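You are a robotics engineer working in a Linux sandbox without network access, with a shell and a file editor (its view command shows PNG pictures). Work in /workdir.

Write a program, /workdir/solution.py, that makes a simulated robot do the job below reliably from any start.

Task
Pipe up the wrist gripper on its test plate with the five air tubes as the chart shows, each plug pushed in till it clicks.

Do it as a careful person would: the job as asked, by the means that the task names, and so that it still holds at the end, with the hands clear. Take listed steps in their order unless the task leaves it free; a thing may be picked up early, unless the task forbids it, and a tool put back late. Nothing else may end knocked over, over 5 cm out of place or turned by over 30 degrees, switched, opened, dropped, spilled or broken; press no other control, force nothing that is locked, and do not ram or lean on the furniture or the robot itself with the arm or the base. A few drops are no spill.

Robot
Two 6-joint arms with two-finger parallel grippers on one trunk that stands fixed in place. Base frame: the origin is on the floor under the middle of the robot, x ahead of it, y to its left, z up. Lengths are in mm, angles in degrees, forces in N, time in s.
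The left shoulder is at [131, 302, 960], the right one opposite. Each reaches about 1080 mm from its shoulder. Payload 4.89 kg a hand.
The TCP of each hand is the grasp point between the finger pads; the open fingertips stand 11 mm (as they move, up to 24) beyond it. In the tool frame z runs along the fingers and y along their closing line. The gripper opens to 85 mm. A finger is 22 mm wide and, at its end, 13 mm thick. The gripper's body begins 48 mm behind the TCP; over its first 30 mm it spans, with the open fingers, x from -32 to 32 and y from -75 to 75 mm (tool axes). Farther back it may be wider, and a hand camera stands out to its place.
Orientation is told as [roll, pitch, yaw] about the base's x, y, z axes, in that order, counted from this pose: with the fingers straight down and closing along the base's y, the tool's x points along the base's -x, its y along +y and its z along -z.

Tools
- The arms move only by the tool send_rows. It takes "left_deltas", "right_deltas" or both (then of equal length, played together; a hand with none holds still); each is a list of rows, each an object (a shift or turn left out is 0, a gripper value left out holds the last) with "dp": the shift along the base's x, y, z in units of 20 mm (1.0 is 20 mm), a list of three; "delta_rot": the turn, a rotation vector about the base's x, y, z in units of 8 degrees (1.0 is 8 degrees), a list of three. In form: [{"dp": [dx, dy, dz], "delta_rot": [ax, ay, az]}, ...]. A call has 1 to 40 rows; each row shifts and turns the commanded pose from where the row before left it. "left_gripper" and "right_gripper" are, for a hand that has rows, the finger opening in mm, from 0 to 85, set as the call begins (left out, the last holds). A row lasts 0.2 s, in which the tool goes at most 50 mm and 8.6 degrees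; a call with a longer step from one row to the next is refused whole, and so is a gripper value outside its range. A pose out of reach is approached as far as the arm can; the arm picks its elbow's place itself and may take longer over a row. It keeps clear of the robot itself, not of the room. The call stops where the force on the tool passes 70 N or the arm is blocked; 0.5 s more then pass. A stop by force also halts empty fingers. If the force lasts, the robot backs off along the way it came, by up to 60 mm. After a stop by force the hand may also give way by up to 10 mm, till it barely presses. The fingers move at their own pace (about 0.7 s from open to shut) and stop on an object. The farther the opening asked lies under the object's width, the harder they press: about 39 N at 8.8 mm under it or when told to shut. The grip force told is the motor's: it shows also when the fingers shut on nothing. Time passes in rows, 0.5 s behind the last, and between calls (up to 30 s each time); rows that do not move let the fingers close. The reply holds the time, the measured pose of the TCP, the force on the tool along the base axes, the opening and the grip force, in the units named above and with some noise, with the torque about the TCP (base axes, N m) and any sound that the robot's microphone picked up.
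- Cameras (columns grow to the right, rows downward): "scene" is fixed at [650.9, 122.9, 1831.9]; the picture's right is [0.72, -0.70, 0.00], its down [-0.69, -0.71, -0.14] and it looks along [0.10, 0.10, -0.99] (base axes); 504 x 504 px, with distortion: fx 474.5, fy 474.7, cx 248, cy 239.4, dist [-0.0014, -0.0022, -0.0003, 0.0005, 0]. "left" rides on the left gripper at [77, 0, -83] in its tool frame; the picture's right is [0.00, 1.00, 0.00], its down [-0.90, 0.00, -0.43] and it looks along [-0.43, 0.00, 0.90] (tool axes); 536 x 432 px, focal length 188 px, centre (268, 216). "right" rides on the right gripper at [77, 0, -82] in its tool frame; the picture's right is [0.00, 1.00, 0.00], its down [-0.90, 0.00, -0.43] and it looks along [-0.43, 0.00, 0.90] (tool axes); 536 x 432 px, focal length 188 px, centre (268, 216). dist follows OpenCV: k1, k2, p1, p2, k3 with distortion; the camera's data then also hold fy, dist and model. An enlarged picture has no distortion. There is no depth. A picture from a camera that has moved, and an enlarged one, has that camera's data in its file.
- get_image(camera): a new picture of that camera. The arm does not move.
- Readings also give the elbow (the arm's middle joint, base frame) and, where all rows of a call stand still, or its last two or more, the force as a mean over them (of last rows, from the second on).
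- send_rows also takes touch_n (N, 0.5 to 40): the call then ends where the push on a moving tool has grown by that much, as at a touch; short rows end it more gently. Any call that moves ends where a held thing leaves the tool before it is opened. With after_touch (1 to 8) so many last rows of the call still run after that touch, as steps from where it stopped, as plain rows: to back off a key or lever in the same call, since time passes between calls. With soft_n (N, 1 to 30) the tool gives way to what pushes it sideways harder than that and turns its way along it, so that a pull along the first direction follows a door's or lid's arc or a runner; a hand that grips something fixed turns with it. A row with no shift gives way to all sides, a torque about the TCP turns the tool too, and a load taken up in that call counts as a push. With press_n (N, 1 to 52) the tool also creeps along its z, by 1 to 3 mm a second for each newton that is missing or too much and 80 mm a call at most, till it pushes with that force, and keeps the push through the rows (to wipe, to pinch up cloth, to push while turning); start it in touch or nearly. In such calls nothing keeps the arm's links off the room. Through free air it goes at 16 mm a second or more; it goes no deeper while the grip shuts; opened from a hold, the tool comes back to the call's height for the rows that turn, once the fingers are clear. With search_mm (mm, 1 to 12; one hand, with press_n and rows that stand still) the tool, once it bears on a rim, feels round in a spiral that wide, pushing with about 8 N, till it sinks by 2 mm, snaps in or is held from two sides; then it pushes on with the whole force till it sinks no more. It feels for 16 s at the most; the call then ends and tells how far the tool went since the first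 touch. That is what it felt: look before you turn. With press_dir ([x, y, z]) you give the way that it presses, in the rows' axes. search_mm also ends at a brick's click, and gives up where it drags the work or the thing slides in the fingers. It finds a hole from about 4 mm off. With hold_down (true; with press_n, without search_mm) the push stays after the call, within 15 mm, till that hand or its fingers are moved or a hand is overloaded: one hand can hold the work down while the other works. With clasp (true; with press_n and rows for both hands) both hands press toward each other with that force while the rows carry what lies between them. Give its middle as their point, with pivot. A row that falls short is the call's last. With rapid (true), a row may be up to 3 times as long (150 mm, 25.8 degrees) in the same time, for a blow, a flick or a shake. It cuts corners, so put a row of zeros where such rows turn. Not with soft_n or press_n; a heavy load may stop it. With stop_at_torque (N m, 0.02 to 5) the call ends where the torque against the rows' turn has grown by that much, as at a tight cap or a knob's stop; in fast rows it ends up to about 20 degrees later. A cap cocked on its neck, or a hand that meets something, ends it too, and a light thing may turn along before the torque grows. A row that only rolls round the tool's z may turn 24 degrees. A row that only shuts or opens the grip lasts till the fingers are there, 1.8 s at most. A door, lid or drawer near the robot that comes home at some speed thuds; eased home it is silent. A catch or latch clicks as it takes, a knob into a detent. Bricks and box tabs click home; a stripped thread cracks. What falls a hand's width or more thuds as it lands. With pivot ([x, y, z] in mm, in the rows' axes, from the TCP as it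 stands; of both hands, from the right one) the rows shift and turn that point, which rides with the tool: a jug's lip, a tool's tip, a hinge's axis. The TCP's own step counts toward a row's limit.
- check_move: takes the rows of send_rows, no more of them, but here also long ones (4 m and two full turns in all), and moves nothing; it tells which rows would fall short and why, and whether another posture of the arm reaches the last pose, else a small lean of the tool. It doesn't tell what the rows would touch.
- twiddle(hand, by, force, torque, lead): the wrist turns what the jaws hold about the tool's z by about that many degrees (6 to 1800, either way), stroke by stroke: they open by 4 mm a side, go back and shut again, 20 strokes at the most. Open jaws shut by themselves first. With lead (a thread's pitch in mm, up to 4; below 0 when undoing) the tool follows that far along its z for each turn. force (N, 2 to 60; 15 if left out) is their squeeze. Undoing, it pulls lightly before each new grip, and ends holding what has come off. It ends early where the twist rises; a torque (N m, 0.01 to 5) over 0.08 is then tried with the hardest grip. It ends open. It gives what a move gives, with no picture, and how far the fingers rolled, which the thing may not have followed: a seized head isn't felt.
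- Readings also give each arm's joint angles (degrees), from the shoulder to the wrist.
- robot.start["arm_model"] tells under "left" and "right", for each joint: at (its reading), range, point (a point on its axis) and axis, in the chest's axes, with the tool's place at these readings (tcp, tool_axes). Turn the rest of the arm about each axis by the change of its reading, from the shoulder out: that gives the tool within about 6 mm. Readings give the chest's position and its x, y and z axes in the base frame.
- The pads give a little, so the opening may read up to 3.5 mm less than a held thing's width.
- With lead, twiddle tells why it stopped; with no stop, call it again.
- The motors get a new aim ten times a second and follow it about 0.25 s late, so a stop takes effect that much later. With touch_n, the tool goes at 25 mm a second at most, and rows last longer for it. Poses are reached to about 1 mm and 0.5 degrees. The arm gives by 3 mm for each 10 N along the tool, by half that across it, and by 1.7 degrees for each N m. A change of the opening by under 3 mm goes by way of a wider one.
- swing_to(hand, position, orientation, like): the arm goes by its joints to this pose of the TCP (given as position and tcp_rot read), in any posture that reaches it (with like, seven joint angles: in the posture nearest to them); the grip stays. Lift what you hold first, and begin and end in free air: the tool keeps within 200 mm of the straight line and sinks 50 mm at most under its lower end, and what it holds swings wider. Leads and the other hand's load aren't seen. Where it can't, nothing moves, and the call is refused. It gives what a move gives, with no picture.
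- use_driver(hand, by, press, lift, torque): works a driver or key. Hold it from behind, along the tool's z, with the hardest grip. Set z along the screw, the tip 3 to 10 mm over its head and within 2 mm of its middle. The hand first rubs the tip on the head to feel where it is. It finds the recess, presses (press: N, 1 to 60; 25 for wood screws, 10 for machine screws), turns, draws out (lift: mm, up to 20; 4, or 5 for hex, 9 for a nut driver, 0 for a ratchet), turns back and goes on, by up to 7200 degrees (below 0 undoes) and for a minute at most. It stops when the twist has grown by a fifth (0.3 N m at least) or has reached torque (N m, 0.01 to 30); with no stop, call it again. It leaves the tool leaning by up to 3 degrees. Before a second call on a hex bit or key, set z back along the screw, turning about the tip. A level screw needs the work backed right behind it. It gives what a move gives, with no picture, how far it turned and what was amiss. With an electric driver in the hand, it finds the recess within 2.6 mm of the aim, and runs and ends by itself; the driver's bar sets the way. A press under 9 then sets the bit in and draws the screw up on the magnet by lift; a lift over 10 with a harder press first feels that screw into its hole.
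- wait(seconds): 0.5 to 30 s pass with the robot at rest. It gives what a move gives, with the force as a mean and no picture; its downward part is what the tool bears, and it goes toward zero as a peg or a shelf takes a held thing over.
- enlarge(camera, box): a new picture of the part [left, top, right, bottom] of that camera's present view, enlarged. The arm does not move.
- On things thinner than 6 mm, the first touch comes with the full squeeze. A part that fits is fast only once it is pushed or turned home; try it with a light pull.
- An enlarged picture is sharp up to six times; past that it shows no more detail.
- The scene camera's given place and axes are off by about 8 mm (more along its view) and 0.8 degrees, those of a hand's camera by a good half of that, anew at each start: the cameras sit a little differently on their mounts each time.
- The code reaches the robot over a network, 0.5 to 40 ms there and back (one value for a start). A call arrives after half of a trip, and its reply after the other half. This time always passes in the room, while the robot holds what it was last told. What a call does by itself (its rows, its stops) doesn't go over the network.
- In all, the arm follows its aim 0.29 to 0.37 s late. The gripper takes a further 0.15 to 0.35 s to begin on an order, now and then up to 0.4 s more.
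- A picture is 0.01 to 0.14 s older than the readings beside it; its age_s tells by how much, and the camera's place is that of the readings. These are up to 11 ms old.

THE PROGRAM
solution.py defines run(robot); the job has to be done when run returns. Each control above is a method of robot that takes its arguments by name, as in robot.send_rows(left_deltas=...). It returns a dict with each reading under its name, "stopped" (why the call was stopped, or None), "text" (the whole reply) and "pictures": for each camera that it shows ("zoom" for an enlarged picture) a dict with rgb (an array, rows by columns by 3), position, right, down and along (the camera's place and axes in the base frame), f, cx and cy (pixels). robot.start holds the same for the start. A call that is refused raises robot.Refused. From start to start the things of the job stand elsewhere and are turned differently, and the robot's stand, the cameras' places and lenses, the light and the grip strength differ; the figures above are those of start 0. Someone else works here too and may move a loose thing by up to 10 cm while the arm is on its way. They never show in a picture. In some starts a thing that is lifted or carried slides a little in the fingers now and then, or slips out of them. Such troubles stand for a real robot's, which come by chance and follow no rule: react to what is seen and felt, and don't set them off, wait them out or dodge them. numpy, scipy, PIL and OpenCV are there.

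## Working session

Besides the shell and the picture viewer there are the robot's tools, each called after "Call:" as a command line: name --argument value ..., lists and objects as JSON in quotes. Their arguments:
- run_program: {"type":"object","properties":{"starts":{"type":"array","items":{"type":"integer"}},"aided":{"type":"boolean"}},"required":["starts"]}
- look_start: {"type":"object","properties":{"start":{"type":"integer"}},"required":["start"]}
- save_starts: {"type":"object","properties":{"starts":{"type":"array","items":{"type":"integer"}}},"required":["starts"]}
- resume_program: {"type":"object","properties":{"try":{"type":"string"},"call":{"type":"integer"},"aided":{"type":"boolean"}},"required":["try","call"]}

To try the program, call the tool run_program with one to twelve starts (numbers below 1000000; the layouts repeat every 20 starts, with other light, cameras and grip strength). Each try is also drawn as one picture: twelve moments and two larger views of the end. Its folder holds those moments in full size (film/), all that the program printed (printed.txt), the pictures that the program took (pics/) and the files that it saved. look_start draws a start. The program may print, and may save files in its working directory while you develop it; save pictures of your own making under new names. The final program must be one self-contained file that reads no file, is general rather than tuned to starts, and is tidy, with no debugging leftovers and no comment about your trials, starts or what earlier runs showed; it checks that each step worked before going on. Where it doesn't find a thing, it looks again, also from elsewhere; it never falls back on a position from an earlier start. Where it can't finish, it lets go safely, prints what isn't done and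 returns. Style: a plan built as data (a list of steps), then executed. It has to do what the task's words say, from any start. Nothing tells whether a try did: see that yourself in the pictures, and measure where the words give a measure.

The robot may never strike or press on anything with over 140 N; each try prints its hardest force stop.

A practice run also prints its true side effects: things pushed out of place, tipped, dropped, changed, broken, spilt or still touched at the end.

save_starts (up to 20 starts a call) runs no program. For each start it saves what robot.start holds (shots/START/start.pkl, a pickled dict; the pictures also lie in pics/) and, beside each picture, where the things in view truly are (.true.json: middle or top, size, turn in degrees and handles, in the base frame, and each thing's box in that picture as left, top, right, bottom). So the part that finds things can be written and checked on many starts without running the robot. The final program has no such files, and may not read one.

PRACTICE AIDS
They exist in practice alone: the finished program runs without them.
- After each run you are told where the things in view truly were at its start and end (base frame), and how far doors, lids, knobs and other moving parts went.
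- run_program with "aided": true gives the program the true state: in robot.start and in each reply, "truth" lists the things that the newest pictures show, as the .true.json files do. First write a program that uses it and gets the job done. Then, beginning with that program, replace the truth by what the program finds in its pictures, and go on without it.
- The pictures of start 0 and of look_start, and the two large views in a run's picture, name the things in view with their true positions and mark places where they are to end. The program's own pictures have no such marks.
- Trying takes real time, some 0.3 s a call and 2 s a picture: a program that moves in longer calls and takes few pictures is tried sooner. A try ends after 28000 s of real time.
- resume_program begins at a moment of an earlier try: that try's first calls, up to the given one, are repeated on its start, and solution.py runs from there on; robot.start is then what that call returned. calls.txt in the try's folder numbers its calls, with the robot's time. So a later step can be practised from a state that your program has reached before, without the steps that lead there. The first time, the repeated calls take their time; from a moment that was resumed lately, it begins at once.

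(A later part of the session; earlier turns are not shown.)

```bash
cd /workdir; cat src/a_head.py src/b_arm.py
```

```text
"""Pipes up the wrist gripper on its test plate with five air tubes.

Lengths are in mm, angles in degrees, forces in N. All planning is done in the rig's frame, which is
measured at the outset: its origin lies between the mouths of the gripper's ports, x points into the
ports, y to the left and z up.
"""
from dataclasses import dataclass

import cv2
import numpy as np
from numpy.lib.stride_tricks import sliding_window_view
from scipy.optimize import least_squares
from scipy.spatial.distance import cdist
from scipy.spatial.transform import Rotation

# The piping chart as a list of stages, each a list of steps. A tube arches from the manifold over the gripper's
# ports, so those that it will cover come first. No loose end is left lying where the next tubes are drawn across.
PLAN = [
    [('yellow', 'RIGHT OPEN'), ('red', 'RIGHT GRIP'), ('yellow', 'B'), ('red', 'A')],
    [('green', 'LEFT GRIP'), ('green', 'C')],
    [('black', 'LEFT OPEN'), ('black', 'D')],
    [('blue', 'AIR'), ('blue', 'P')],
]
TUBE_LENGTHS = {'blue': 280, 'red': 450, 'yellow': 450, 'green': 450, 'black': 450}
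COLOURS = list(TUBE_LENGTHS)

# The rig's build: the mouths of its ports, and its solid parts as boxes (lowest and highest corner).
PORTS = {name: np.array(place, float) for name, place in {
    'LEFT OPEN': (0, 88, 0), 'LEFT GRIP': (0, 46, 0), 'RIGHT GRIP': (0, -46, 0), 'RIGHT OPEN': (0, -88, 0),
    'AIR': (84, 106, 67), 'P': (84, 48, 67), 'A': (84, 10, 67), 'B': (84, -28, 67), 'C': (84, -66, 67),
    'D': (84, -104, 67)}.items()}
BENCH = -33.0
BENCH_HEIGHT = 750.0  # a usual bench's, only to aim the first look
RIG = {
    'plate': ((-2, -145, BENCH), (148, 145, -25)),
    'left ports': ((0, 34, -25), (18, 100, 12)),
    'right ports': ((0, -100, -25), (18, -34, 12)),
    'gripper': ((18, -113, -25), (69, 113, 17)),
    'jaws': ((22, -135, -25), (65, 135, 12)),
    'flange': ((23, -20, -25), (64, 20, 25)),
    'manifold ports': ((84, -116, -25), (102, 118, 79)),
    'manifold': ((102, -123, -25), (143, 127, 83)),
    'valves': ((143, -100, -25), (170, 10, 83)),
}
# The hands keep to the clear part of the bench around the rig; the charts and other fixtures stand beyond it.
BEYOND = [((229, -700, BENCH), (400, 260, 330)), ((170, -700, BENCH), (400, -375, 330)),
          ((-220, -700, BENCH), (400, -415, 130)), ((-220, 490, BENCH), (400, 700, 130))]
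WORK_AREA = ((-185, -330, BENCH - 5), (150, 440, 100))
HANDY_AREA = ((-130, -300, BENCH - 5), (120, 420, 0))
LANE = ((-150, -128, BENCH - 5), (0, 128, 100))  # in front of the rig, where the tubes will hang
CLEAR_HEIGHT = 135.0

# A plug as circles (place along its axis from the barrel's front, radius).
BARREL = ((0, 6.5), (-0.5, 7), (-25, 7), (-29.7, 4))
STEM = ((0, 3), (13.5, 3), (14, 2.5))
RADIUS, STEM_LENGTH, TUBE_RADIUS = 7.0, 14.0, 2.0
HOLD = -15.5  # where the pads' middle takes the barrel
PACE = 8.0  # between the points of a tube's course
PLUG_POINTS = 5  # so many of them a plug takes up
TUBE_FRICTION, PLUG_FRICTION = 1e-5, 3e-5  # on the bench, for each 16 mm, over the bending stiffness
# Hues against the bench's own colour, as log(red / green) + j log(blue / green).
HUES = {'blue': -0.63 + 0.13j, 'red': 0.98 - 0.1j, 'yellow': 0.15 - 0.8j, 'green': -0.63 - 0.49j, 'steel': 0.1 - 0.1j}

DOWN = np.diag([-1.0, 1.0, -1.0])
X, Y, Z = np.eye(3)


class Trouble(Exception):
    """A step did not work out."""


def turn(*vector):
    return Rotation.from_rotvec(np.radians(vector)).as_matrix()


def turn_vector(matrix):
    return np.degrees(Rotation.from_matrix(matrix).as_rotvec())


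def attitude(yaw=0.0, tilt=0.0, roll=0.0):
    """Tool axes with the fingers pointing down, leaning forward by tilt and heading along yaw."""
    return turn(0, 0, yaw) @ turn(0, -tilt, 0) @ turn(roll, 0, 0) @ DOWN


def unit(vector):
    return vector / np.linalg.norm(vector, axis=-1, keepdims=True)


def heading(yaw):
    return np.stack([np.cos(np.radians(yaw)), np.sin(np.radians(yaw)), np.zeros_like(yaw)], -1)


def bearing(vector):
    return np.degrees(np.arctan2(vector[..., 1], vector[..., 0]))


def wrap(angle, period=360):
    return (angle + period / 2) % period - period / 2


def grid(*axes):
    return np.stack(np.meshgrid(*axes, indexing='ij'), -1).astype(float)


def sample(image, uv):
    """Interpolates an image at pixel positions; what lies outside of it reads as its border."""
    uv = np.asarray(uv, np.float32)
    count = uv.size // 2
    rows = np.resize(uv, (count // 1024 + 1, 1024, 2))
    values = cv2.remap(image, rows, None, cv2.INTER_LINEAR, borderMode=cv2.BORDER_REPLICATE)
    return values.reshape((-1,) + image.shape[2:])[:count].reshape(uv.shape[:-1] + image.shape[2:])


def ramp(value, low, high):
    return np.clip((value - low) / (high - low), 0, 1)


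def within(points, boxes, margin=0.0):
    """Which points lie in any of the boxes."""
    inside = np.zeros(points.shape[:-1], bool)
    for low, high in boxes:
        inside |= ((points > np.subtract(low, margin)) & (points < np.add(high, margin))).all(-1)
    return inside


class Frame:
    """The rig's frame within the robot's base frame."""

    def __init__(self):
        self.origin, self.axes = np.zeros(3), np.eye(3)

    def shift(self, offset, yaw):
        self.origin, self.axes = self.origin + self.axes @ offset, self.axes @ turn(0, 0, yaw)

    def from_base(self, position, axes):
        return self.axes.T @ (position - self.origin), self.axes.T @ axes

    def to_base(self, position, axes):
        return self.origin + self.axes @ position, self.axes @ axes


class View:
    """A picture and the camera that took it (axes: right, down, along)."""

    def __init__(self, picture, position, axes, bench_colour=None):
        self.rgb, self.bench_colour = picture['rgb'].astype(np.float32), bench_colour
        self.f, self.centre = picture['f'], np.array([picture['cx'], picture['cy']])
        self.position, self.axes, self.maps = position, axes, {}

    def project(self, points):
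        local = (np.asarray(points) - self.position) @ self.axes
        return self.centre + self.f * local[..., :2] / np.maximum(local[..., 2:], 1.0)

    def onto(self, point, height):
        """Where the line of sight through a point meets a level plane."""
        ray = point - self.position
        return self.position + ray * (height - self.position[2]) / ray[..., 2:]

    def shows(self, uv):
        return ((uv >= 0) & (uv <= np.array(self.rgb.shape[1::-1]) - 1)).all(-1)

    def read(self, image, points, unseen=0.0):
        """The values of an image of this view at points in space."""
        uv = self.project(points)
        return np.where(self.shows(uv).T, sample(image, uv).T, unseen).T

    def likeness(self, colour):
        """How much each pixel looks like a tube of this colour, or like a plug's steel stem, from 0 to 1."""
        if colour not in self.maps:
            red, green, blue = np.log((cv2.GaussianBlur(self.rgb, (0, 0), 0.6) + 8) / (self.bench_colour + 8)).T
            hue, light = red - green + 1j * (blue - green), np.max([red, green, blue], 0)
            if colour == 'black':  # it is a little warmer than the shadows on the bench
                dark = light + 3 * (blue - red)
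                thin = cv2.morphologyEx(dark, cv2.MORPH_BLACKHAT, np.ones((9, 9)))  # blur makes thin things paler
                thin *= 0.5 + 0.6 * ramp(cv2.dilate(np.abs(hue), np.ones((5, 5))), 0.45, 0.25)  # not a tube's shadow
                like = ramp(light, -0.25, -0.55) * ramp(dark - thin, -0.8, -1.2) * ramp(np.abs(hue), 0.45, 0.3)
            elif colour == 'steel':
                like = ramp(light, -1.0, -0.6) * ramp(np.abs(hue - HUES[colour]), 0.3, 0.15)
            else:
                hue = hue / HUES[colour]
                like = ramp(hue.real, 0.25, 0.65) * ramp(np.abs(np.angle(hue, deg=True)), 26, 16)
            self.maps[colour] = np.ascontiguousarray(like.T, np.float32)
        return self.maps[colour]

    def hidden(self, points, boxes, margin):
        """Which points lie in or behind any of the boxes."""
        rays = points - self.position + 1e-9
        behind = np.zeros(points.shape[:-1], bool)
        for low, high in boxes:
            near, far = ((np.add(side, pad) - self.position) / rays for side, pad in ((low, -margin), (high, margin)))
            behind |= np.minimum(near, far).max(-1) < np.minimum(np.maximum(near, far).min(-1), 1)
        return behind


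class Chain:
    """An arm's kinematics, to tell which poses it reaches."""

    def __init__(self, model, chest):
        joints = [i for i, axis in enumerate(model['axis']) if any(axis)]
        self.rest, self.limits, self.axes, points = (
            np.array(model[key], float)[joints] for key in ('at', 'range', 'axis', 'point'))
        self.points, self.tcp, self.tool = points + chest, model['tcp'] + chest, np.array(model['tool_axes']).T
        self.limits[2, 0] = 15  # the elbow stays bent

    def forward(self, angles):
        axes, shift, points, directions = np.eye(3), np.zeros(3), [], []
        turns = Rotation.from_rotvec(self.axes * np.radians(angles - self.rest)[:, None]).as_matrix()
        for joint, point, axis in zip(turns, self.points, self.axes):
            points.append(axes @ point + shift)
            directions.append(axes @ axis)
            shift, axes = shift + axes @ (point - joint @ point), axes @ joint
        return axes @ self.tcp + shift, axes @ self.tool, np.array(points), np.array(directions)

    def reaches(self, position, axes):
        angles = self.rest
        for _ in range(30):
            tcp, tool, points, directions = self.forward(angles)
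            error = np.r_[position - tcp, 300 * np.radians(turn_vector(axes @ tool.T))]
            if np.linalg.norm(error) < 1:
                return True
            jacobian = np.r_[np.cross(directions, tcp - points).T, 300 * directions.T]
            step = np.degrees(jacobian.T @ np.linalg.solve(jacobian @ jacobian.T + 100 * np.eye(6), error))
            angles = np.clip(angles + step * min(1, 20 / np.abs(step).max()), *self.limits.T)
        return False


class Arm:
    """One arm with its gripper and camera, commanded in the rig's frame."""

    CAMERA_PLACE = np.array([77.0, 0.0, -82.5])
    CAMERA_AXES = turn(0, -25.5, 0) @ turn(0, 0, 90)

    def __init__(self, robot, name, frame):
        self.robot, self.name, self.frame, self.reply = robot, name, frame, robot.start
        self.chest = np.array(robot.start['chest position'], float)
        self.chain = Chain(robot.start['arm_model'][name], self.chest)
        self.lens = robot.start['pictures'][name]
        self.mount = np.zeros(6)  # how the camera sits off its nominal place: a shift and a turn
        self.commanded = self.measured
        self.bench_colour = None
        self.clicks = self.pops = 0

    @property
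    def measured(self):
        angles = self.reply[self.name + '_tcp_rot']
        return (np.array(self.reply[self.name + '_position'], float),
                Rotation.from_euler('xyz', angles, degrees=True).as_matrix() @ DOWN)

    @property
    def pose(self):
        return self.frame.from_base(*self.measured)

    @property
    def aim(self):
        return self.frame.from_base(*self.commanded)

    @property
    def width(self):
        return self.reply[self.name + '_gripper_width']

    @property
    def force(self):
        return self.frame.axes.T @ self.reply[self.name + '_ft_force']

    def reaches(self, position, axes):
        return self.chain.reaches(*self.frame.to_base(position, axes))

    def move(self, position, axes=None, step=45.0, rest=0, grip=None, **options):
        """Goes straight to a pose, by step mm a row, and tells whether the move ran to its end."""
        goal = self.frame.to_base(np.asarray(position, float), self.aim[1] if axes is None else axes)
        shift, twist = goal[0] - self.commanded[0], turn_vector(goal[1] @ self.commanded[1].T)
        count = int(max(np.linalg.norm(shift) / step, np.linalg.norm(twist) / 8)) + 1
        rows = [{'dp': list(shift / count / 20), 'delta_rot': list(twist / count / 8)}] * count + [{}] * rest
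        if grip is not None:
            options[self.name + '_gripper'] = grip
        for first in range(0, len(rows), 40):
            self.reply = self.robot.send_rows(**{self.name + '_deltas': rows[first:first + 40]}, **options)
            text = self.reply['text']
            sounds = ' '.join(line for line in text.splitlines() if 'heard' in line)
            self.clicks += 'snap' in sounds or 'click' in sounds
            self.pops += 'pop' in sounds
            if self.reply['stopped'] or 'out of reach' in text or 'search_mm' in options:
                self.commanded = self.measured
                return False
        self.commanded = goal
        return True

    def nudge(self, offset, **options):
        return self.move(self.aim[0] + offset, **options)

    def settle_at(self, position, tolerance):
        """Corrects the small error that a move leaves."""
        for _ in range(4):
            error = position - self.pose[0]
            if (np.abs(error) < tolerance).all():
                return
            self.nudge(error, rest=1)
        if np.linalg.norm(position - self.pose[0]) > 2:
            raise Trouble(f'the {self.name} hand did not get to its place')

    def grip(self, opening):
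        self.nudge(np.zeros(3), grip=opening, rest=4)
        return self.width

    def camera(self, position, axes, mount=None):
        mount = self.mount if mount is None else mount
        return position + axes @ (self.CAMERA_PLACE + mount[:3]), axes @ turn(*mount[3:]) @ self.CAMERA_AXES

    def look(self, target, zoom):
        """An enlarged picture around a point."""
        size = np.array(self.lens['rgb'].shape[1::-1])
        middle = View(self.lens, *self.camera(*self.pose)).project(target)
        corner = np.clip(middle - size / zoom / 2, 0, size - size / zoom)
        box = [round(float(value)) for value in (*corner, *(corner + size / zoom))]
        picture = self.robot.enlarge(camera=self.name, box=box)['pictures']['zoom']
        view = View(picture, *self.camera(*self.pose), self.bench_colour)
        view.hand = self.measured
        return view

    def travel(self, position, axes, **options):
        """Goes to a pose by way of a height that is clear of the rig and its tubes."""
        here = self.aim[0]
        if np.linalg.norm((position - here)[:2]) > 1 and min(here[2], position[2]) < CLEAR_HEIGHT:
            if here[2] < CLEAR_HEIGHT:
                self.move([*here[:2], CLEAR_HEIGHT])
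            if position[2] < CLEAR_HEIGHT:
                self.move([*position[:2], CLEAR_HEIGHT], axes)
        return self.move(position, axes, **options)

    def park(self):
        side = 1 if self.name == 'left' else -1
        self.travel(*self.frame.from_base(self.chest + (480, 440 * side, 100), DOWN))
```

```bash
cd /workdir; cat src/c_rig.py
```

```text
# Spots on and before the rig (their x, y and z values), with their brightness and blueness against the bench.
LOOKS = [
    (np.linspace(24, 62, 4), np.r_[-105:-28:6j, 28:105:6j], 17, (0.3, -0.4)),
    ([4, 40, 75], [-138, 138], -25, (0.3, -0.4)),
    ([108, 122, 137], np.linspace(-115, 75, 12), 83, (-0.6, -0.35)),
    ([108, 116, 130, 137], np.linspace(90, 122, 5), 83, (-0.4, 1.3)),
    ([150, 160], [-90, -76, -15, 0], 80, (-0.9, -0.4)),
    ([-45, -25], np.linspace(-130, 130, 12), BENCH, (0, 0)),
]


def spot_rig(picture):
    """The rough place and heading of the rig (base frame), from the look of its top in a picture."""
    view = View(picture, picture['position'], np.array([picture[key] for key in ('right', 'down', 'along')]).T)
    tones = cv2.GaussianBlur(np.log(view.rgb + 8), (0, 0), 0.8)
    tones = np.dstack([tones[..., 1], 3 * (tones[..., 2] - tones[..., 0])])
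    spots, expected = map(np.array, zip(*[(spot, tone) for xs, ys, z, tone in LOOKS
                                          for spot in grid(xs, ys, [z]).reshape(-1, 3)]))
    expected = np.float32(expected - expected.mean(0))
    pitch, best = 6, (0,)
    origins = grid(np.arange(400, 1300, pitch), np.arange(-700, 700, pitch), [BENCH_HEIGHT - BENCH])[:, :, 0]
    layers = {z: cv2.GaussianBlur(sample(tones, view.project(origins + z * Z)), (0, 0), 1) for z in set(spots[:, 2])}
    for yaw in range(-39, 40, 3):
        offsets = np.round(spots @ turn(0, 0, yaw).T / pitch).astype(int)
        seen = np.array([np.roll(layers[z], -offset[:2], (0, 1)) for z, offset in zip(spots[:, 2], offsets)])
        seen -= seen.mean(0)
        spread = np.sqrt(np.einsum('nijc,nijc->ij', seen, seen) + 0.02 * len(spots))
        scores = np.einsum('nijc,nc->ij', seen, expected) / spread / np.linalg.norm(expected)
        if scores.max() > best[0]:
            best = scores.max(), origins.reshape(-1, 3)[scores.argmax()], yaw
    if best[0] < 0.8:
        raise Trouble('the picture does not show it')
    return best[1], turn(0, 0, best[2])


def ring_scores(view, centre, reach, pitch):
    """How much each point near centre, in the plane of the ports' mouths, looks like a bore in a blue ring."""
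    offsets = np.arange(-7, 7.01, pitch)
    radius = np.hypot(offsets[None], offsets[:, None])
    template = cv2.GaussianBlur((radius > 4.2).astype(np.float32), (0, 0), 0.5 / pitch)
    plane = centre + grid([0], *[np.arange(-half - 7, half + 7.01, pitch) for half in reach])[0]
    blueness = view.read(view.rgb[..., 2] - view.rgb[..., 0], plane)
    disc = np.float32(radius < 6.8)
    template = (template - template[disc > 0].mean()) * disc
    mean, square = (cv2.matchTemplate(image, disc, cv2.TM_CCORR) / disc.sum() for image in (blueness, blueness ** 2))
    spread = np.sqrt((np.maximum(square - mean ** 2, 0) + 4) * disc.sum())
    edge = len(offsets) // 2
    scores = cv2.matchTemplate(blueness, template, cv2.TM_CCORR) / spread / np.linalg.norm(template)
    return np.float32(scores), plane[edge:-edge, edge:-edge]


def find_ring(view, port, reach):
    """The pixel of a port's mouth, or None if it doesn't show."""
    scores, plane = ring_scores(view, port, (reach, reach), 0.25)
    if scores.max() < 0.8:
        return None
    weights = np.maximum(scores - scores.max() + 0.04, 0)
    return view.project(np.tensordot(weights, plane, 2) / weights.sum())


def match_ports(view):
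    """The shift and turn of the rig's frame that best lays all ports on rings in a view."""
    ports = np.array(list(PORTS.values()))
    marks = np.ones(view.rgb.shape[:2], np.uint8)
    for depth in (-30, 10, 60, 110):
        scores, plane = ring_scores(view, np.array([depth, 0, 0.8 * depth]), (220, 110), 0.5)
        for u, v in view.project(plane[(scores > 0.82) & (scores == cv2.dilate(scores, np.ones((15, 15))))]):
            cv2.circle(marks, (round(u), round(v)), 0, 0)
    nearness = np.exp(-(cv2.distanceTransform(marks, cv2.DIST_L2, 5).clip(0, 50) / 7) ** 2)
    shifts = grid(*[np.arange(-half, half + 1, 4) for half in (56, 100, 56)]).reshape(-1, 1, 3)
    best = (0,)
    for yaw in np.arange(-8, 8.1, 2):
        count = view.read(nearness, shifts + ports @ turn(0, 0, yaw).T).sum(1)
        if count.max() > best[0]:
            best = count.max(), shifts[count.argmax(), 0], yaw
    if best[0] < 5.5:
        raise Trouble('the ports are not in sight')
    return best[1:]


def adjust(arm, sightings, rig_too):
    """Fits the camera's mount, and with rig_too the rig's frame, to the rings that were sighted."""
    def errors(x):
        shift, axes = x[6:9] * rig_too, turn(0, 0, x[9] * rig_too)
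        misses = [x[:3] / 20, x[3:6] / 2, x[6:] / 100]
        for view, ports, pixels in sightings:
            view.position, view.axes = arm.camera(*arm.frame.from_base(*view.hand), x[:6])
            misses.append((view.project(ports @ axes.T + shift) - pixels).ravel())
        return np.concatenate(misses)

    fit = least_squares(errors, np.r_[arm.mount, np.zeros(4)], loss='soft_l1', f_scale=0.3)
    arm.mount = fit.x[:6]
    arm.frame.shift(fit.x[6:9] * rig_too, fit.x[9] * rig_too)
    return np.median(np.abs(fit.fun[10:]))


def survey(arm, poses, rig_too):
    """Looks at the ports from several sides to calibrate a hand's camera, and with rig_too to locate the rig."""
    ports, sightings = np.array(list(PORTS.values())), []
    for yaw, tilt, spin, distance in poses:
        axes = attitude(yaw, tilt)
        sight = axes @ turn(0, -15, 0) @ Z
        axes = turn(*sight * spin) @ axes
        target = ports[ports[:, 2] == 0].mean(0) if distance < 200 else ports.mean(0)
        position = target - distance * sight - axes @ arm.CAMERA_PLACE
        if not arm.reaches(position, axes):
            continue
        arm.move(position, axes, rest=2, grip=85)
        view = arm.look(target, 2)
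        if rig_too and not sightings:
            arm.frame.shift(*match_ports(view))
            view.position, view.axes = arm.camera(*arm.pose)
        rings = [(port, find_ring(view, port, 16 if len(sightings) < 3 else 6)) for port in ports]
        rings = [ring for ring in rings if ring[1] is not None]
        if len(rings) >= 2:
            sightings.append((view, *map(np.array, zip(*rings))))
            error = adjust(arm, sightings, rig_too)
    if len(sightings) < 3 or error > 0.5:
        raise Trouble(f'the {arm.name} camera did not get the ports into sight')
    bench = grid(np.arange(-120, -10, 3), np.arange(-250, 250, 3), [BENCH]).reshape(-1, 3)
    pixels = [(view.rgb, view.project(bench), view) for view, _, _ in sightings]
    arm.bench_colour = np.median(np.concatenate([sample(rgb, uv)[view.shows(uv)] for rgb, uv, view in pixels]), 0)
```

```bash
cd /workdir; cat src/d_plug.py
```

```text
@dataclass
class Plug:
    """A plug's pose: the middle of its barrel's front face, and the heading and rise of its stem."""
    front: np.ndarray
    yaw: float
    pitch: float = 0.0
    score: float = 0.0  # how clearly it shows: about 1 for a plug in full view

    @property
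    def axes(self):
        return turn(0, 0, self.yaw) @ turn(0, -self.pitch, 0)

    @property
    def vector(self):
        return np.r_[self.front, self.yaw, self.pitch]

    def at(self, along):
        return self.front + along * self.axes[:, 0]

    def moved(self, change):
        return Plug(self.front + change[:3], self.yaw + change[3], self.pitch + change[4])


def plug_filter(yaw, pitch):
    """Weights that respond to a barrel with a tube behind it and nothing of its colour beside or ahead of it."""
    along, across, _ = (grid(*[np.arange(-42, 42.1, pitch)] * 2, [0])[:, :, 0] @ turn(0, 0, yaw)).T
    along, across = along.T, np.abs(across.T)
    zones = [(1.0, (np.abs(along) < 11) & (across > 2.5) & (across < 6.5)),
             (-0.5, (np.abs(along) < 16) & (across > 11) & (across < 15)),
             (-0.4, (along > 19) & (along < 30) & (across < 5)),
             (-0.2, (along < -22) & (along > -32) & (across > 5) & (across < 9)),
             (0.25, (along < -20) & (along > -38) & (across < 2.5))]
    return np.float32(sum(weight * zone / zone.sum() for weight, zone in zones))


def spot_plugs(views, colour, middle, half, heights, screens):
    """Rough poses of the plugs that all views show around middle, likeliest first. Screens are boxes to ignore."""
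    pitch, yaws = 1.5, np.arange(-180, 180, 15)
    filters = np.stack([plug_filter(yaw, pitch) for yaw in yaws], -1)
    found = []
    for height in heights:
        plane = grid(*[np.arange(c - h, c + h, pitch) for c, h in zip(middle, half)], [height])[:, :, 0]
        overhead = np.min([view.read(view.likeness(colour), plane) for view in views], 0).astype(np.float32)
        for view in views:
            overhead[overhead > 0] *= ~view.hidden(plane[overhead > 0], screens, 1.5)
        solid = cv2.dilate(cv2.blur(cv2.erode(overhead, np.ones((4, 4))), (5, 5)), np.ones((5, 5)))
        places = (solid > 0.2) & (cv2.blur(overhead, (25, 25)) < 0.8)  # thicker than a tube, yet no broad patch
        windows = sliding_window_view(np.pad(overhead, len(filters) // 2), filters.shape[:2])
        scores = np.zeros((*overhead.shape, len(yaws)), np.float32)
        scores[places] = np.tensordot(windows[places], filters)
        best = scores.max(-1) - 0.3 * ramp(solid, 0.5, 0.2)
        for i, j in np.argwhere((best > 0.65) & (best == cv2.dilate(best, np.ones((9, 9))))):
            yaw = float(yaws[scores[i, j].argmax()])
            found.append(Plug(plane[i, j] + 13.5 * heading(yaw), yaw, score=best[i, j]))
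    plugs = []
    for plug in sorted(found, key=lambda plug: -plug.score):
        if all(np.linalg.norm((plug.at(-13) - other.at(-13))[:2]) > 11 for other in plugs):
            plugs.append(plug)
    return plugs


def outline(view, plug, circles, count=70):
    """Points (in the plug's axes) along the outline of a part of a plug, and the picture's outward normals there."""
    angles = np.linspace(0, 2 * np.pi, 48, endpoint=False)
    points = np.concatenate([np.c_[0 * angles + along, radius * np.cos(angles), radius * np.sin(angles)]
                             for along, radius in circles])
    uv = view.project(plug.front + points @ plug.axes.T)
    hull = cv2.convexHull(np.float32(uv), returnPoints=False).ravel()
    hull = np.r_[hull, hull[0]]
    sides = np.diff(uv[hull], axis=0)
    lengths = np.r_[0, np.cumsum(np.linalg.norm(sides, axis=1))]
    stations = (np.arange(count) + 0.5) / count * lengths[-1]
    normals = unit(sides[np.searchsorted(lengths, stations) - 1] @ [[0, -1], [1, 0]])
    return np.array([np.interp(stations, lengths, points[hull, k]) for k in range(3)]).T, normals


def find_edges(view, colour, plug, reach, held):
    """Where a barrel's colour or a stem's steel ends, within reach mm of its expected outline."""
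    points, normals = outline(view, plug, STEM if colour == 'steel' else BARREL)
    if held:  # the pads darken the barrel's flanks, and the barrel hides the stem's root
        seen = points[:, 0] > 9 if colour == 'steel' else np.abs(points[:, 1]) < 6.3
        points, normals = points[seen], normals[seen]
    scale = view.f / ((plug.front - view.position) @ view.axes[:, 2])
    offsets = np.arange(-reach - 1, reach + 1.01, 0.0625)
    uv = view.project(plug.front + points @ plug.axes.T)
    lines = uv[:, None] + scale * offsets[:, None] * normals[:, None]
    like, tones = sample(view.likeness(colour), lines), sample(np.sqrt(cv2.GaussianBlur(view.rgb, (0, 0), 0.8)), lines)
    inner, outer = like[:, 4:-28], like[:, 28:-4]
    drop = inner * (1 - 0.6 * outer) if colour == 'steel' else np.maximum(inner - outer, 0)
    if colour == 'black':  # its shadow looks black too, but is lighter
        drop = np.maximum(drop, inner * ramp(tones[:, 28:-4, 2] / (tones[:, 4:-28, 2] + 0.1), 1.08, 1.25))
    strength = drop * np.linalg.norm(tones[:, 18:-14] - tones[:, 14:-18], axis=-1)
    peak = (strength * np.exp(-0.5 * (offsets[16:-16] / reach) ** 2)).argmax(1)
    good = drop[np.arange(len(peak)), peak] > 0.33
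    return view, points[good], normals[good] / scale, (uv + scale * offsets[16 + peak, None] * normals)[good], len(good)


def fit_plug(plug, views, colour, expected=None):
    """Refines a plug's pose on its outline, and gives the share of the outline that matches.

    A lying plug takes two views. For one that the fingers hold, one view and the expected pose are enough.
    """
    held = expected is not None
    anchor, leeway = (expected, (12, 3, 3, 3, 25)) if held else (plug, (40, 40, 40, 90, 60))
    for reach in (3, 2, 1, 0.5) if held else (6, 4, 3, 2, 1.5, 1):
        edges = [find_edges(view, part, plug, reach, held) for view in views for part in (colour, 'steel')[:1 + held]]

        def misses(change):
            trial = plug.moved(change)
            return [((view.project(trial.front + points @ trial.axes.T) - pixels) * normals).sum(1)
                    for view, points, normals, pixels, _ in edges]

        def errors(change):
            return np.concatenate(misses(change) + [(plug.vector + change - anchor.vector) / leeway / 4])

        change = least_squares(errors, np.zeros(5), loss='cauchy', f_scale=0.25 * reach).x
        match = min((np.abs(miss) < 0.6 * reach).sum() / edge[-1] for miss, edge in zip(misses(change), edges))
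        plug = plug.moved(change)
    return plug, match


def fit_held(expected, view, colour):
    """Like fit_plug, for a plug between the fingers that may have slid or turned there."""
    best = fit_plug(expected, [view], colour, expected)
    if best[1] < 0.85:
        for along, pitch in grid([-5, 0, 5], [-24, -12, 0, 12, 24]).reshape(-1, 2):
            guess = Plug(expected.at(HOLD + along), 0.0, expected.pitch + pitch)
            guess.front = guess.at(-HOLD)
            best = max(best, fit_plug(guess, [view], colour, expected), key=lambda fit: fit[1])
    return best


def is_snagged(view, plug, colour):
    """Whether another tube shows beside the stem of a held plug, where the barrel would pinch it."""
    beside = plug.front + grid(np.arange(1, 24), np.r_[-9:-3.5:8j, 3.5:9:8j], [-5]).reshape(-1, 3) @ plug.axes.T
    return any(view.read(view.likeness(other), beside).mean() > 0.025
               for other in ('red', 'yellow', 'green') if other != colour)


def trace_tube(view, colour, start, yaw):
    """Follows a tube through a view from a point on it, and gives its course as if it lay on the bench."""
    point, like = view.onto(start, BENCH + TUBE_RADIUS), view.likeness(colour)
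    like = like - cv2.morphologyEx(like, cv2.MORPH_OPEN, np.ones((17, 17)))  # broad patches are no tubes
    bends, stretch = np.arange(-45, 46, 5.0), np.arange(2, 12.1, 2)[:, None]
    course, faint = [point], 0
    while len(course) < TUBE_LENGTHS[colour] / PACE + 10 and faint < 3:
        first = point + heading(yaw + bends)[:, None, None] * stretch
        second = first[:, :, -1:] + heading(yaw + bends[:, None] + bends)[:, :, None] * stretch
        score = sum(view.read(like, leg).mean(-1) for leg in (first, second)) / 2
        best = (score - 0.002 * np.abs(bends[:, None]) - 0.002 * np.abs(bends)).max(1).argmax()
        faint = faint + 1 if score[best].max() < 0.3 else 0
        yaw += bends[best]
        point = point + PACE * heading(yaw)
        course.append(point)
    return np.array(course[:len(course) - faint])


def raise_course(course, views, colour):
    """Lifts the points of a course that was traced in one view to the heights at which a second view shows them."""
    heights = np.arange(BENCH + TUBE_RADIUS, 100, 2.0)
    points = views[0].onto(course[:, None], heights[:, None])
    misfit = 0.003 * (heights - heights[0]) - views[1].read(views[1].likeness(colour), points)
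    bending = 0.015 * (heights[:, None] - heights) ** 2
    totals = [misfit[0]]
    for row in misfit[1:]:
        totals.append(row + (totals[-1] + bending).min(1))
    levels = [totals[-1].argmin()]
    for total in totals[-2::-1]:
        levels.append((total + bending[levels[-1]]).argmin())
    return points[np.arange(len(course)), levels[::-1]]


def fit_tube(view, colour, point, yaw):
    """A point on the tube and its heading there, next to where it is expected, or None if it isn't there."""
    lines = grid(np.arange(-12, 12.1, 0.5), np.arange(-24, 25, 4)).reshape(-1, 2)
    middles, ahead = point + lines[:, :1] * heading(yaw + 90), heading(yaw + lines[:, 1])
    strips = middles[:, None] + ahead[:, None] * np.arange(-12, 13, 2)[:, None]
    aside = heading(yaw + lines[:, 1] + 90)[:, None]
    score = sum(weight * view.read(view.likeness(colour), strips + offset * aside).mean(1)
                for offset, weight in ((-6, -0.3), (-1.3, 0.4), (0, 0.2), (1.3, 0.4), (6, -0.3)))
    best = (score - 0.01 * np.abs(lines[:, 0])).argmax()
    return (middles[best], yaw + lines[best, 1]) if score[best] > 0.35 else None


def interruptions(view, colour, course):
    """The points along a course at which the tube's colour doesn't show."""
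    line = np.linspace(course[:-1], course[1:], 8, endpoint=False, axis=1).reshape(-1, 3)
    across = heading(bearing(np.gradient(line, axis=0)) + 90)[:, None] * np.arange(-3, 3.1, 0.75)[:, None]
    return line[view.read(view.likeness(colour), line[:, None] + across, 1.0).max(1) < 0.85]


def clutter(views, middle, yaw, along, across, merge):
    """The share that tubes and plugs cover of two strips of the bench, one on each side of a line."""
    half = grid(np.arange(*along, 2), np.arange(*across, 1.5), [0]).reshape(-1, 3)
    points = np.r_[middle[:2], max(middle[2] - 3, BENCH + 3)] + np.r_[half, half * (1, -1, 1)] @ turn(0, 0, yaw).T
    return merge([np.max([view.read(view.likeness(colour), points, 0.3) for colour in COLOURS], 0)
                  for view in views], 0).mean()


def room_map(view, colours):
    """Gives a function that tells how far points on the bench lie from the nearest tube of these colours."""
    corner, pitch = np.array([-214, -480]), 2
    plane = grid(np.arange(corner[0], 230, pitch), np.arange(corner[1], 560, pitch), [BENCH + 3])[:, :, 0]
    taken = np.zeros(plane.shape[:2], bool)
    for colour in colours:
        taken |= view.read(view.likeness(colour), plane) > 0.5
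    taken[taken] = ~view.hidden(plane[taken], RIG.values(), 5)
    distances = pitch * np.minimum(cv2.distanceTransform(np.uint8(~taken), cv2.DIST_L2, 3), 500)
    return lambda points: sample(distances, ((points[..., :2] - corner) / pitch)[..., ::-1])


def drawn(nodes, frictions, pinches, shifts, twists, steps=7):
    """Where the nodes of a tube (x + jy) come to lie after each of a batch of pulls.

    The tube is a springy rod that slides on the bench; the frictions are given against its bending stiffness.
    """
    count, links = len(pinches), len(nodes) - 1
    lengths, rest = np.abs(np.diff(nodes)), np.unwrap(np.angle(np.diff(nodes)))
    spans = np.tri(links + 1, links, -1)
    spans = (spans - spans[pinches][:, None]) * lengths
    # The unknowns are the turn of each link and the shift of the pinched node.
    bends = np.diff(np.eye(links, links + 2), axis=0)
    stiffness = bends.T * np.where(np.abs(np.diff(rest)) > 0.45, 0.3, 1) @ bends / lengths.mean()  # a kink is softer
    lifted = np.abs(np.arange(links + 1) - pinches[:, None]) < 7
    driven = np.eye(links + 2)[pinches] + np.r_[np.zeros(links), 1, 1]
    drive = np.c_[np.tile(np.radians(twists)[:, None], links), shifts.real, shifts.imag] / steps
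    state, slides = np.zeros((count, links + 2)), np.ones((count, links + 1))
    for grip in [1000] * steps + [0, 0]:
        rates = np.concatenate([1j * spans * np.exp(1j * (rest + state[:, None, :links])),
                                np.tile([1, 1j], (count, links + 1, 1))], -1)
        rates, slides = np.concatenate([rates.real, rates.imag], 1), slides + 5
        rubbing = frictions * ~(lifted & (grip > 0))
        for _ in range(3):
            drag = rates.transpose(0, 2, 1) * np.tile(rubbing / (slides + 0.1), 2)[:, None] @ rates
            change = np.linalg.solve(stiffness + drag + grip * driven[:, None] * np.eye(links + 2),
                                     (grip * driven * drive - state @ stiffness)[..., None])
            slides = np.hypot(*np.split((rates @ change)[..., 0], 2, axis=1))
        state += change[..., 0] / np.maximum(np.abs(change[:, :links]).max(1) / 0.4, 1)
    places = (spans * np.exp(1j * (rest + state[:, None, :links]))).sum(-1)
    return places + (nodes[pinches] + state[:, links:] @ (1, 1j))[:, None]


def after_pulls(course, anchors, indices, shifts, twists):
    """Every second point of a course after each of a batch of pulls; anchors holds its other end, if that is fixed."""
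    points = course[::2]
    frictions = np.full(len(points), TUBE_FRICTION)
    frictions[:3] = PLUG_FRICTION
    for anchor in anchors:  # it leaves the port straight and curves round to the end of the course
        share = np.linspace(0, 1, 11)[1:, None]
        bow = (1 - share) ** 2 * points[-1] + 2 * share * (1 - share) * (anchor - 110 * X) + share ** 2 * anchor
        points, frictions = np.r_[points, bow], np.r_[frictions, np.zeros(8), 1, 1]
    frictions[-3:] = np.maximum(frictions[-3:], PLUG_FRICTION)
    nodes = drawn(points @ (1, 1j, 0), frictions, indices // 2, shifts @ (1, 1j, 0), twists)[:, :len(course[::2])]
    return np.stack([nodes.real, nodes.imag, np.full(nodes.shape, BENCH + RADIUS)], -1)
```

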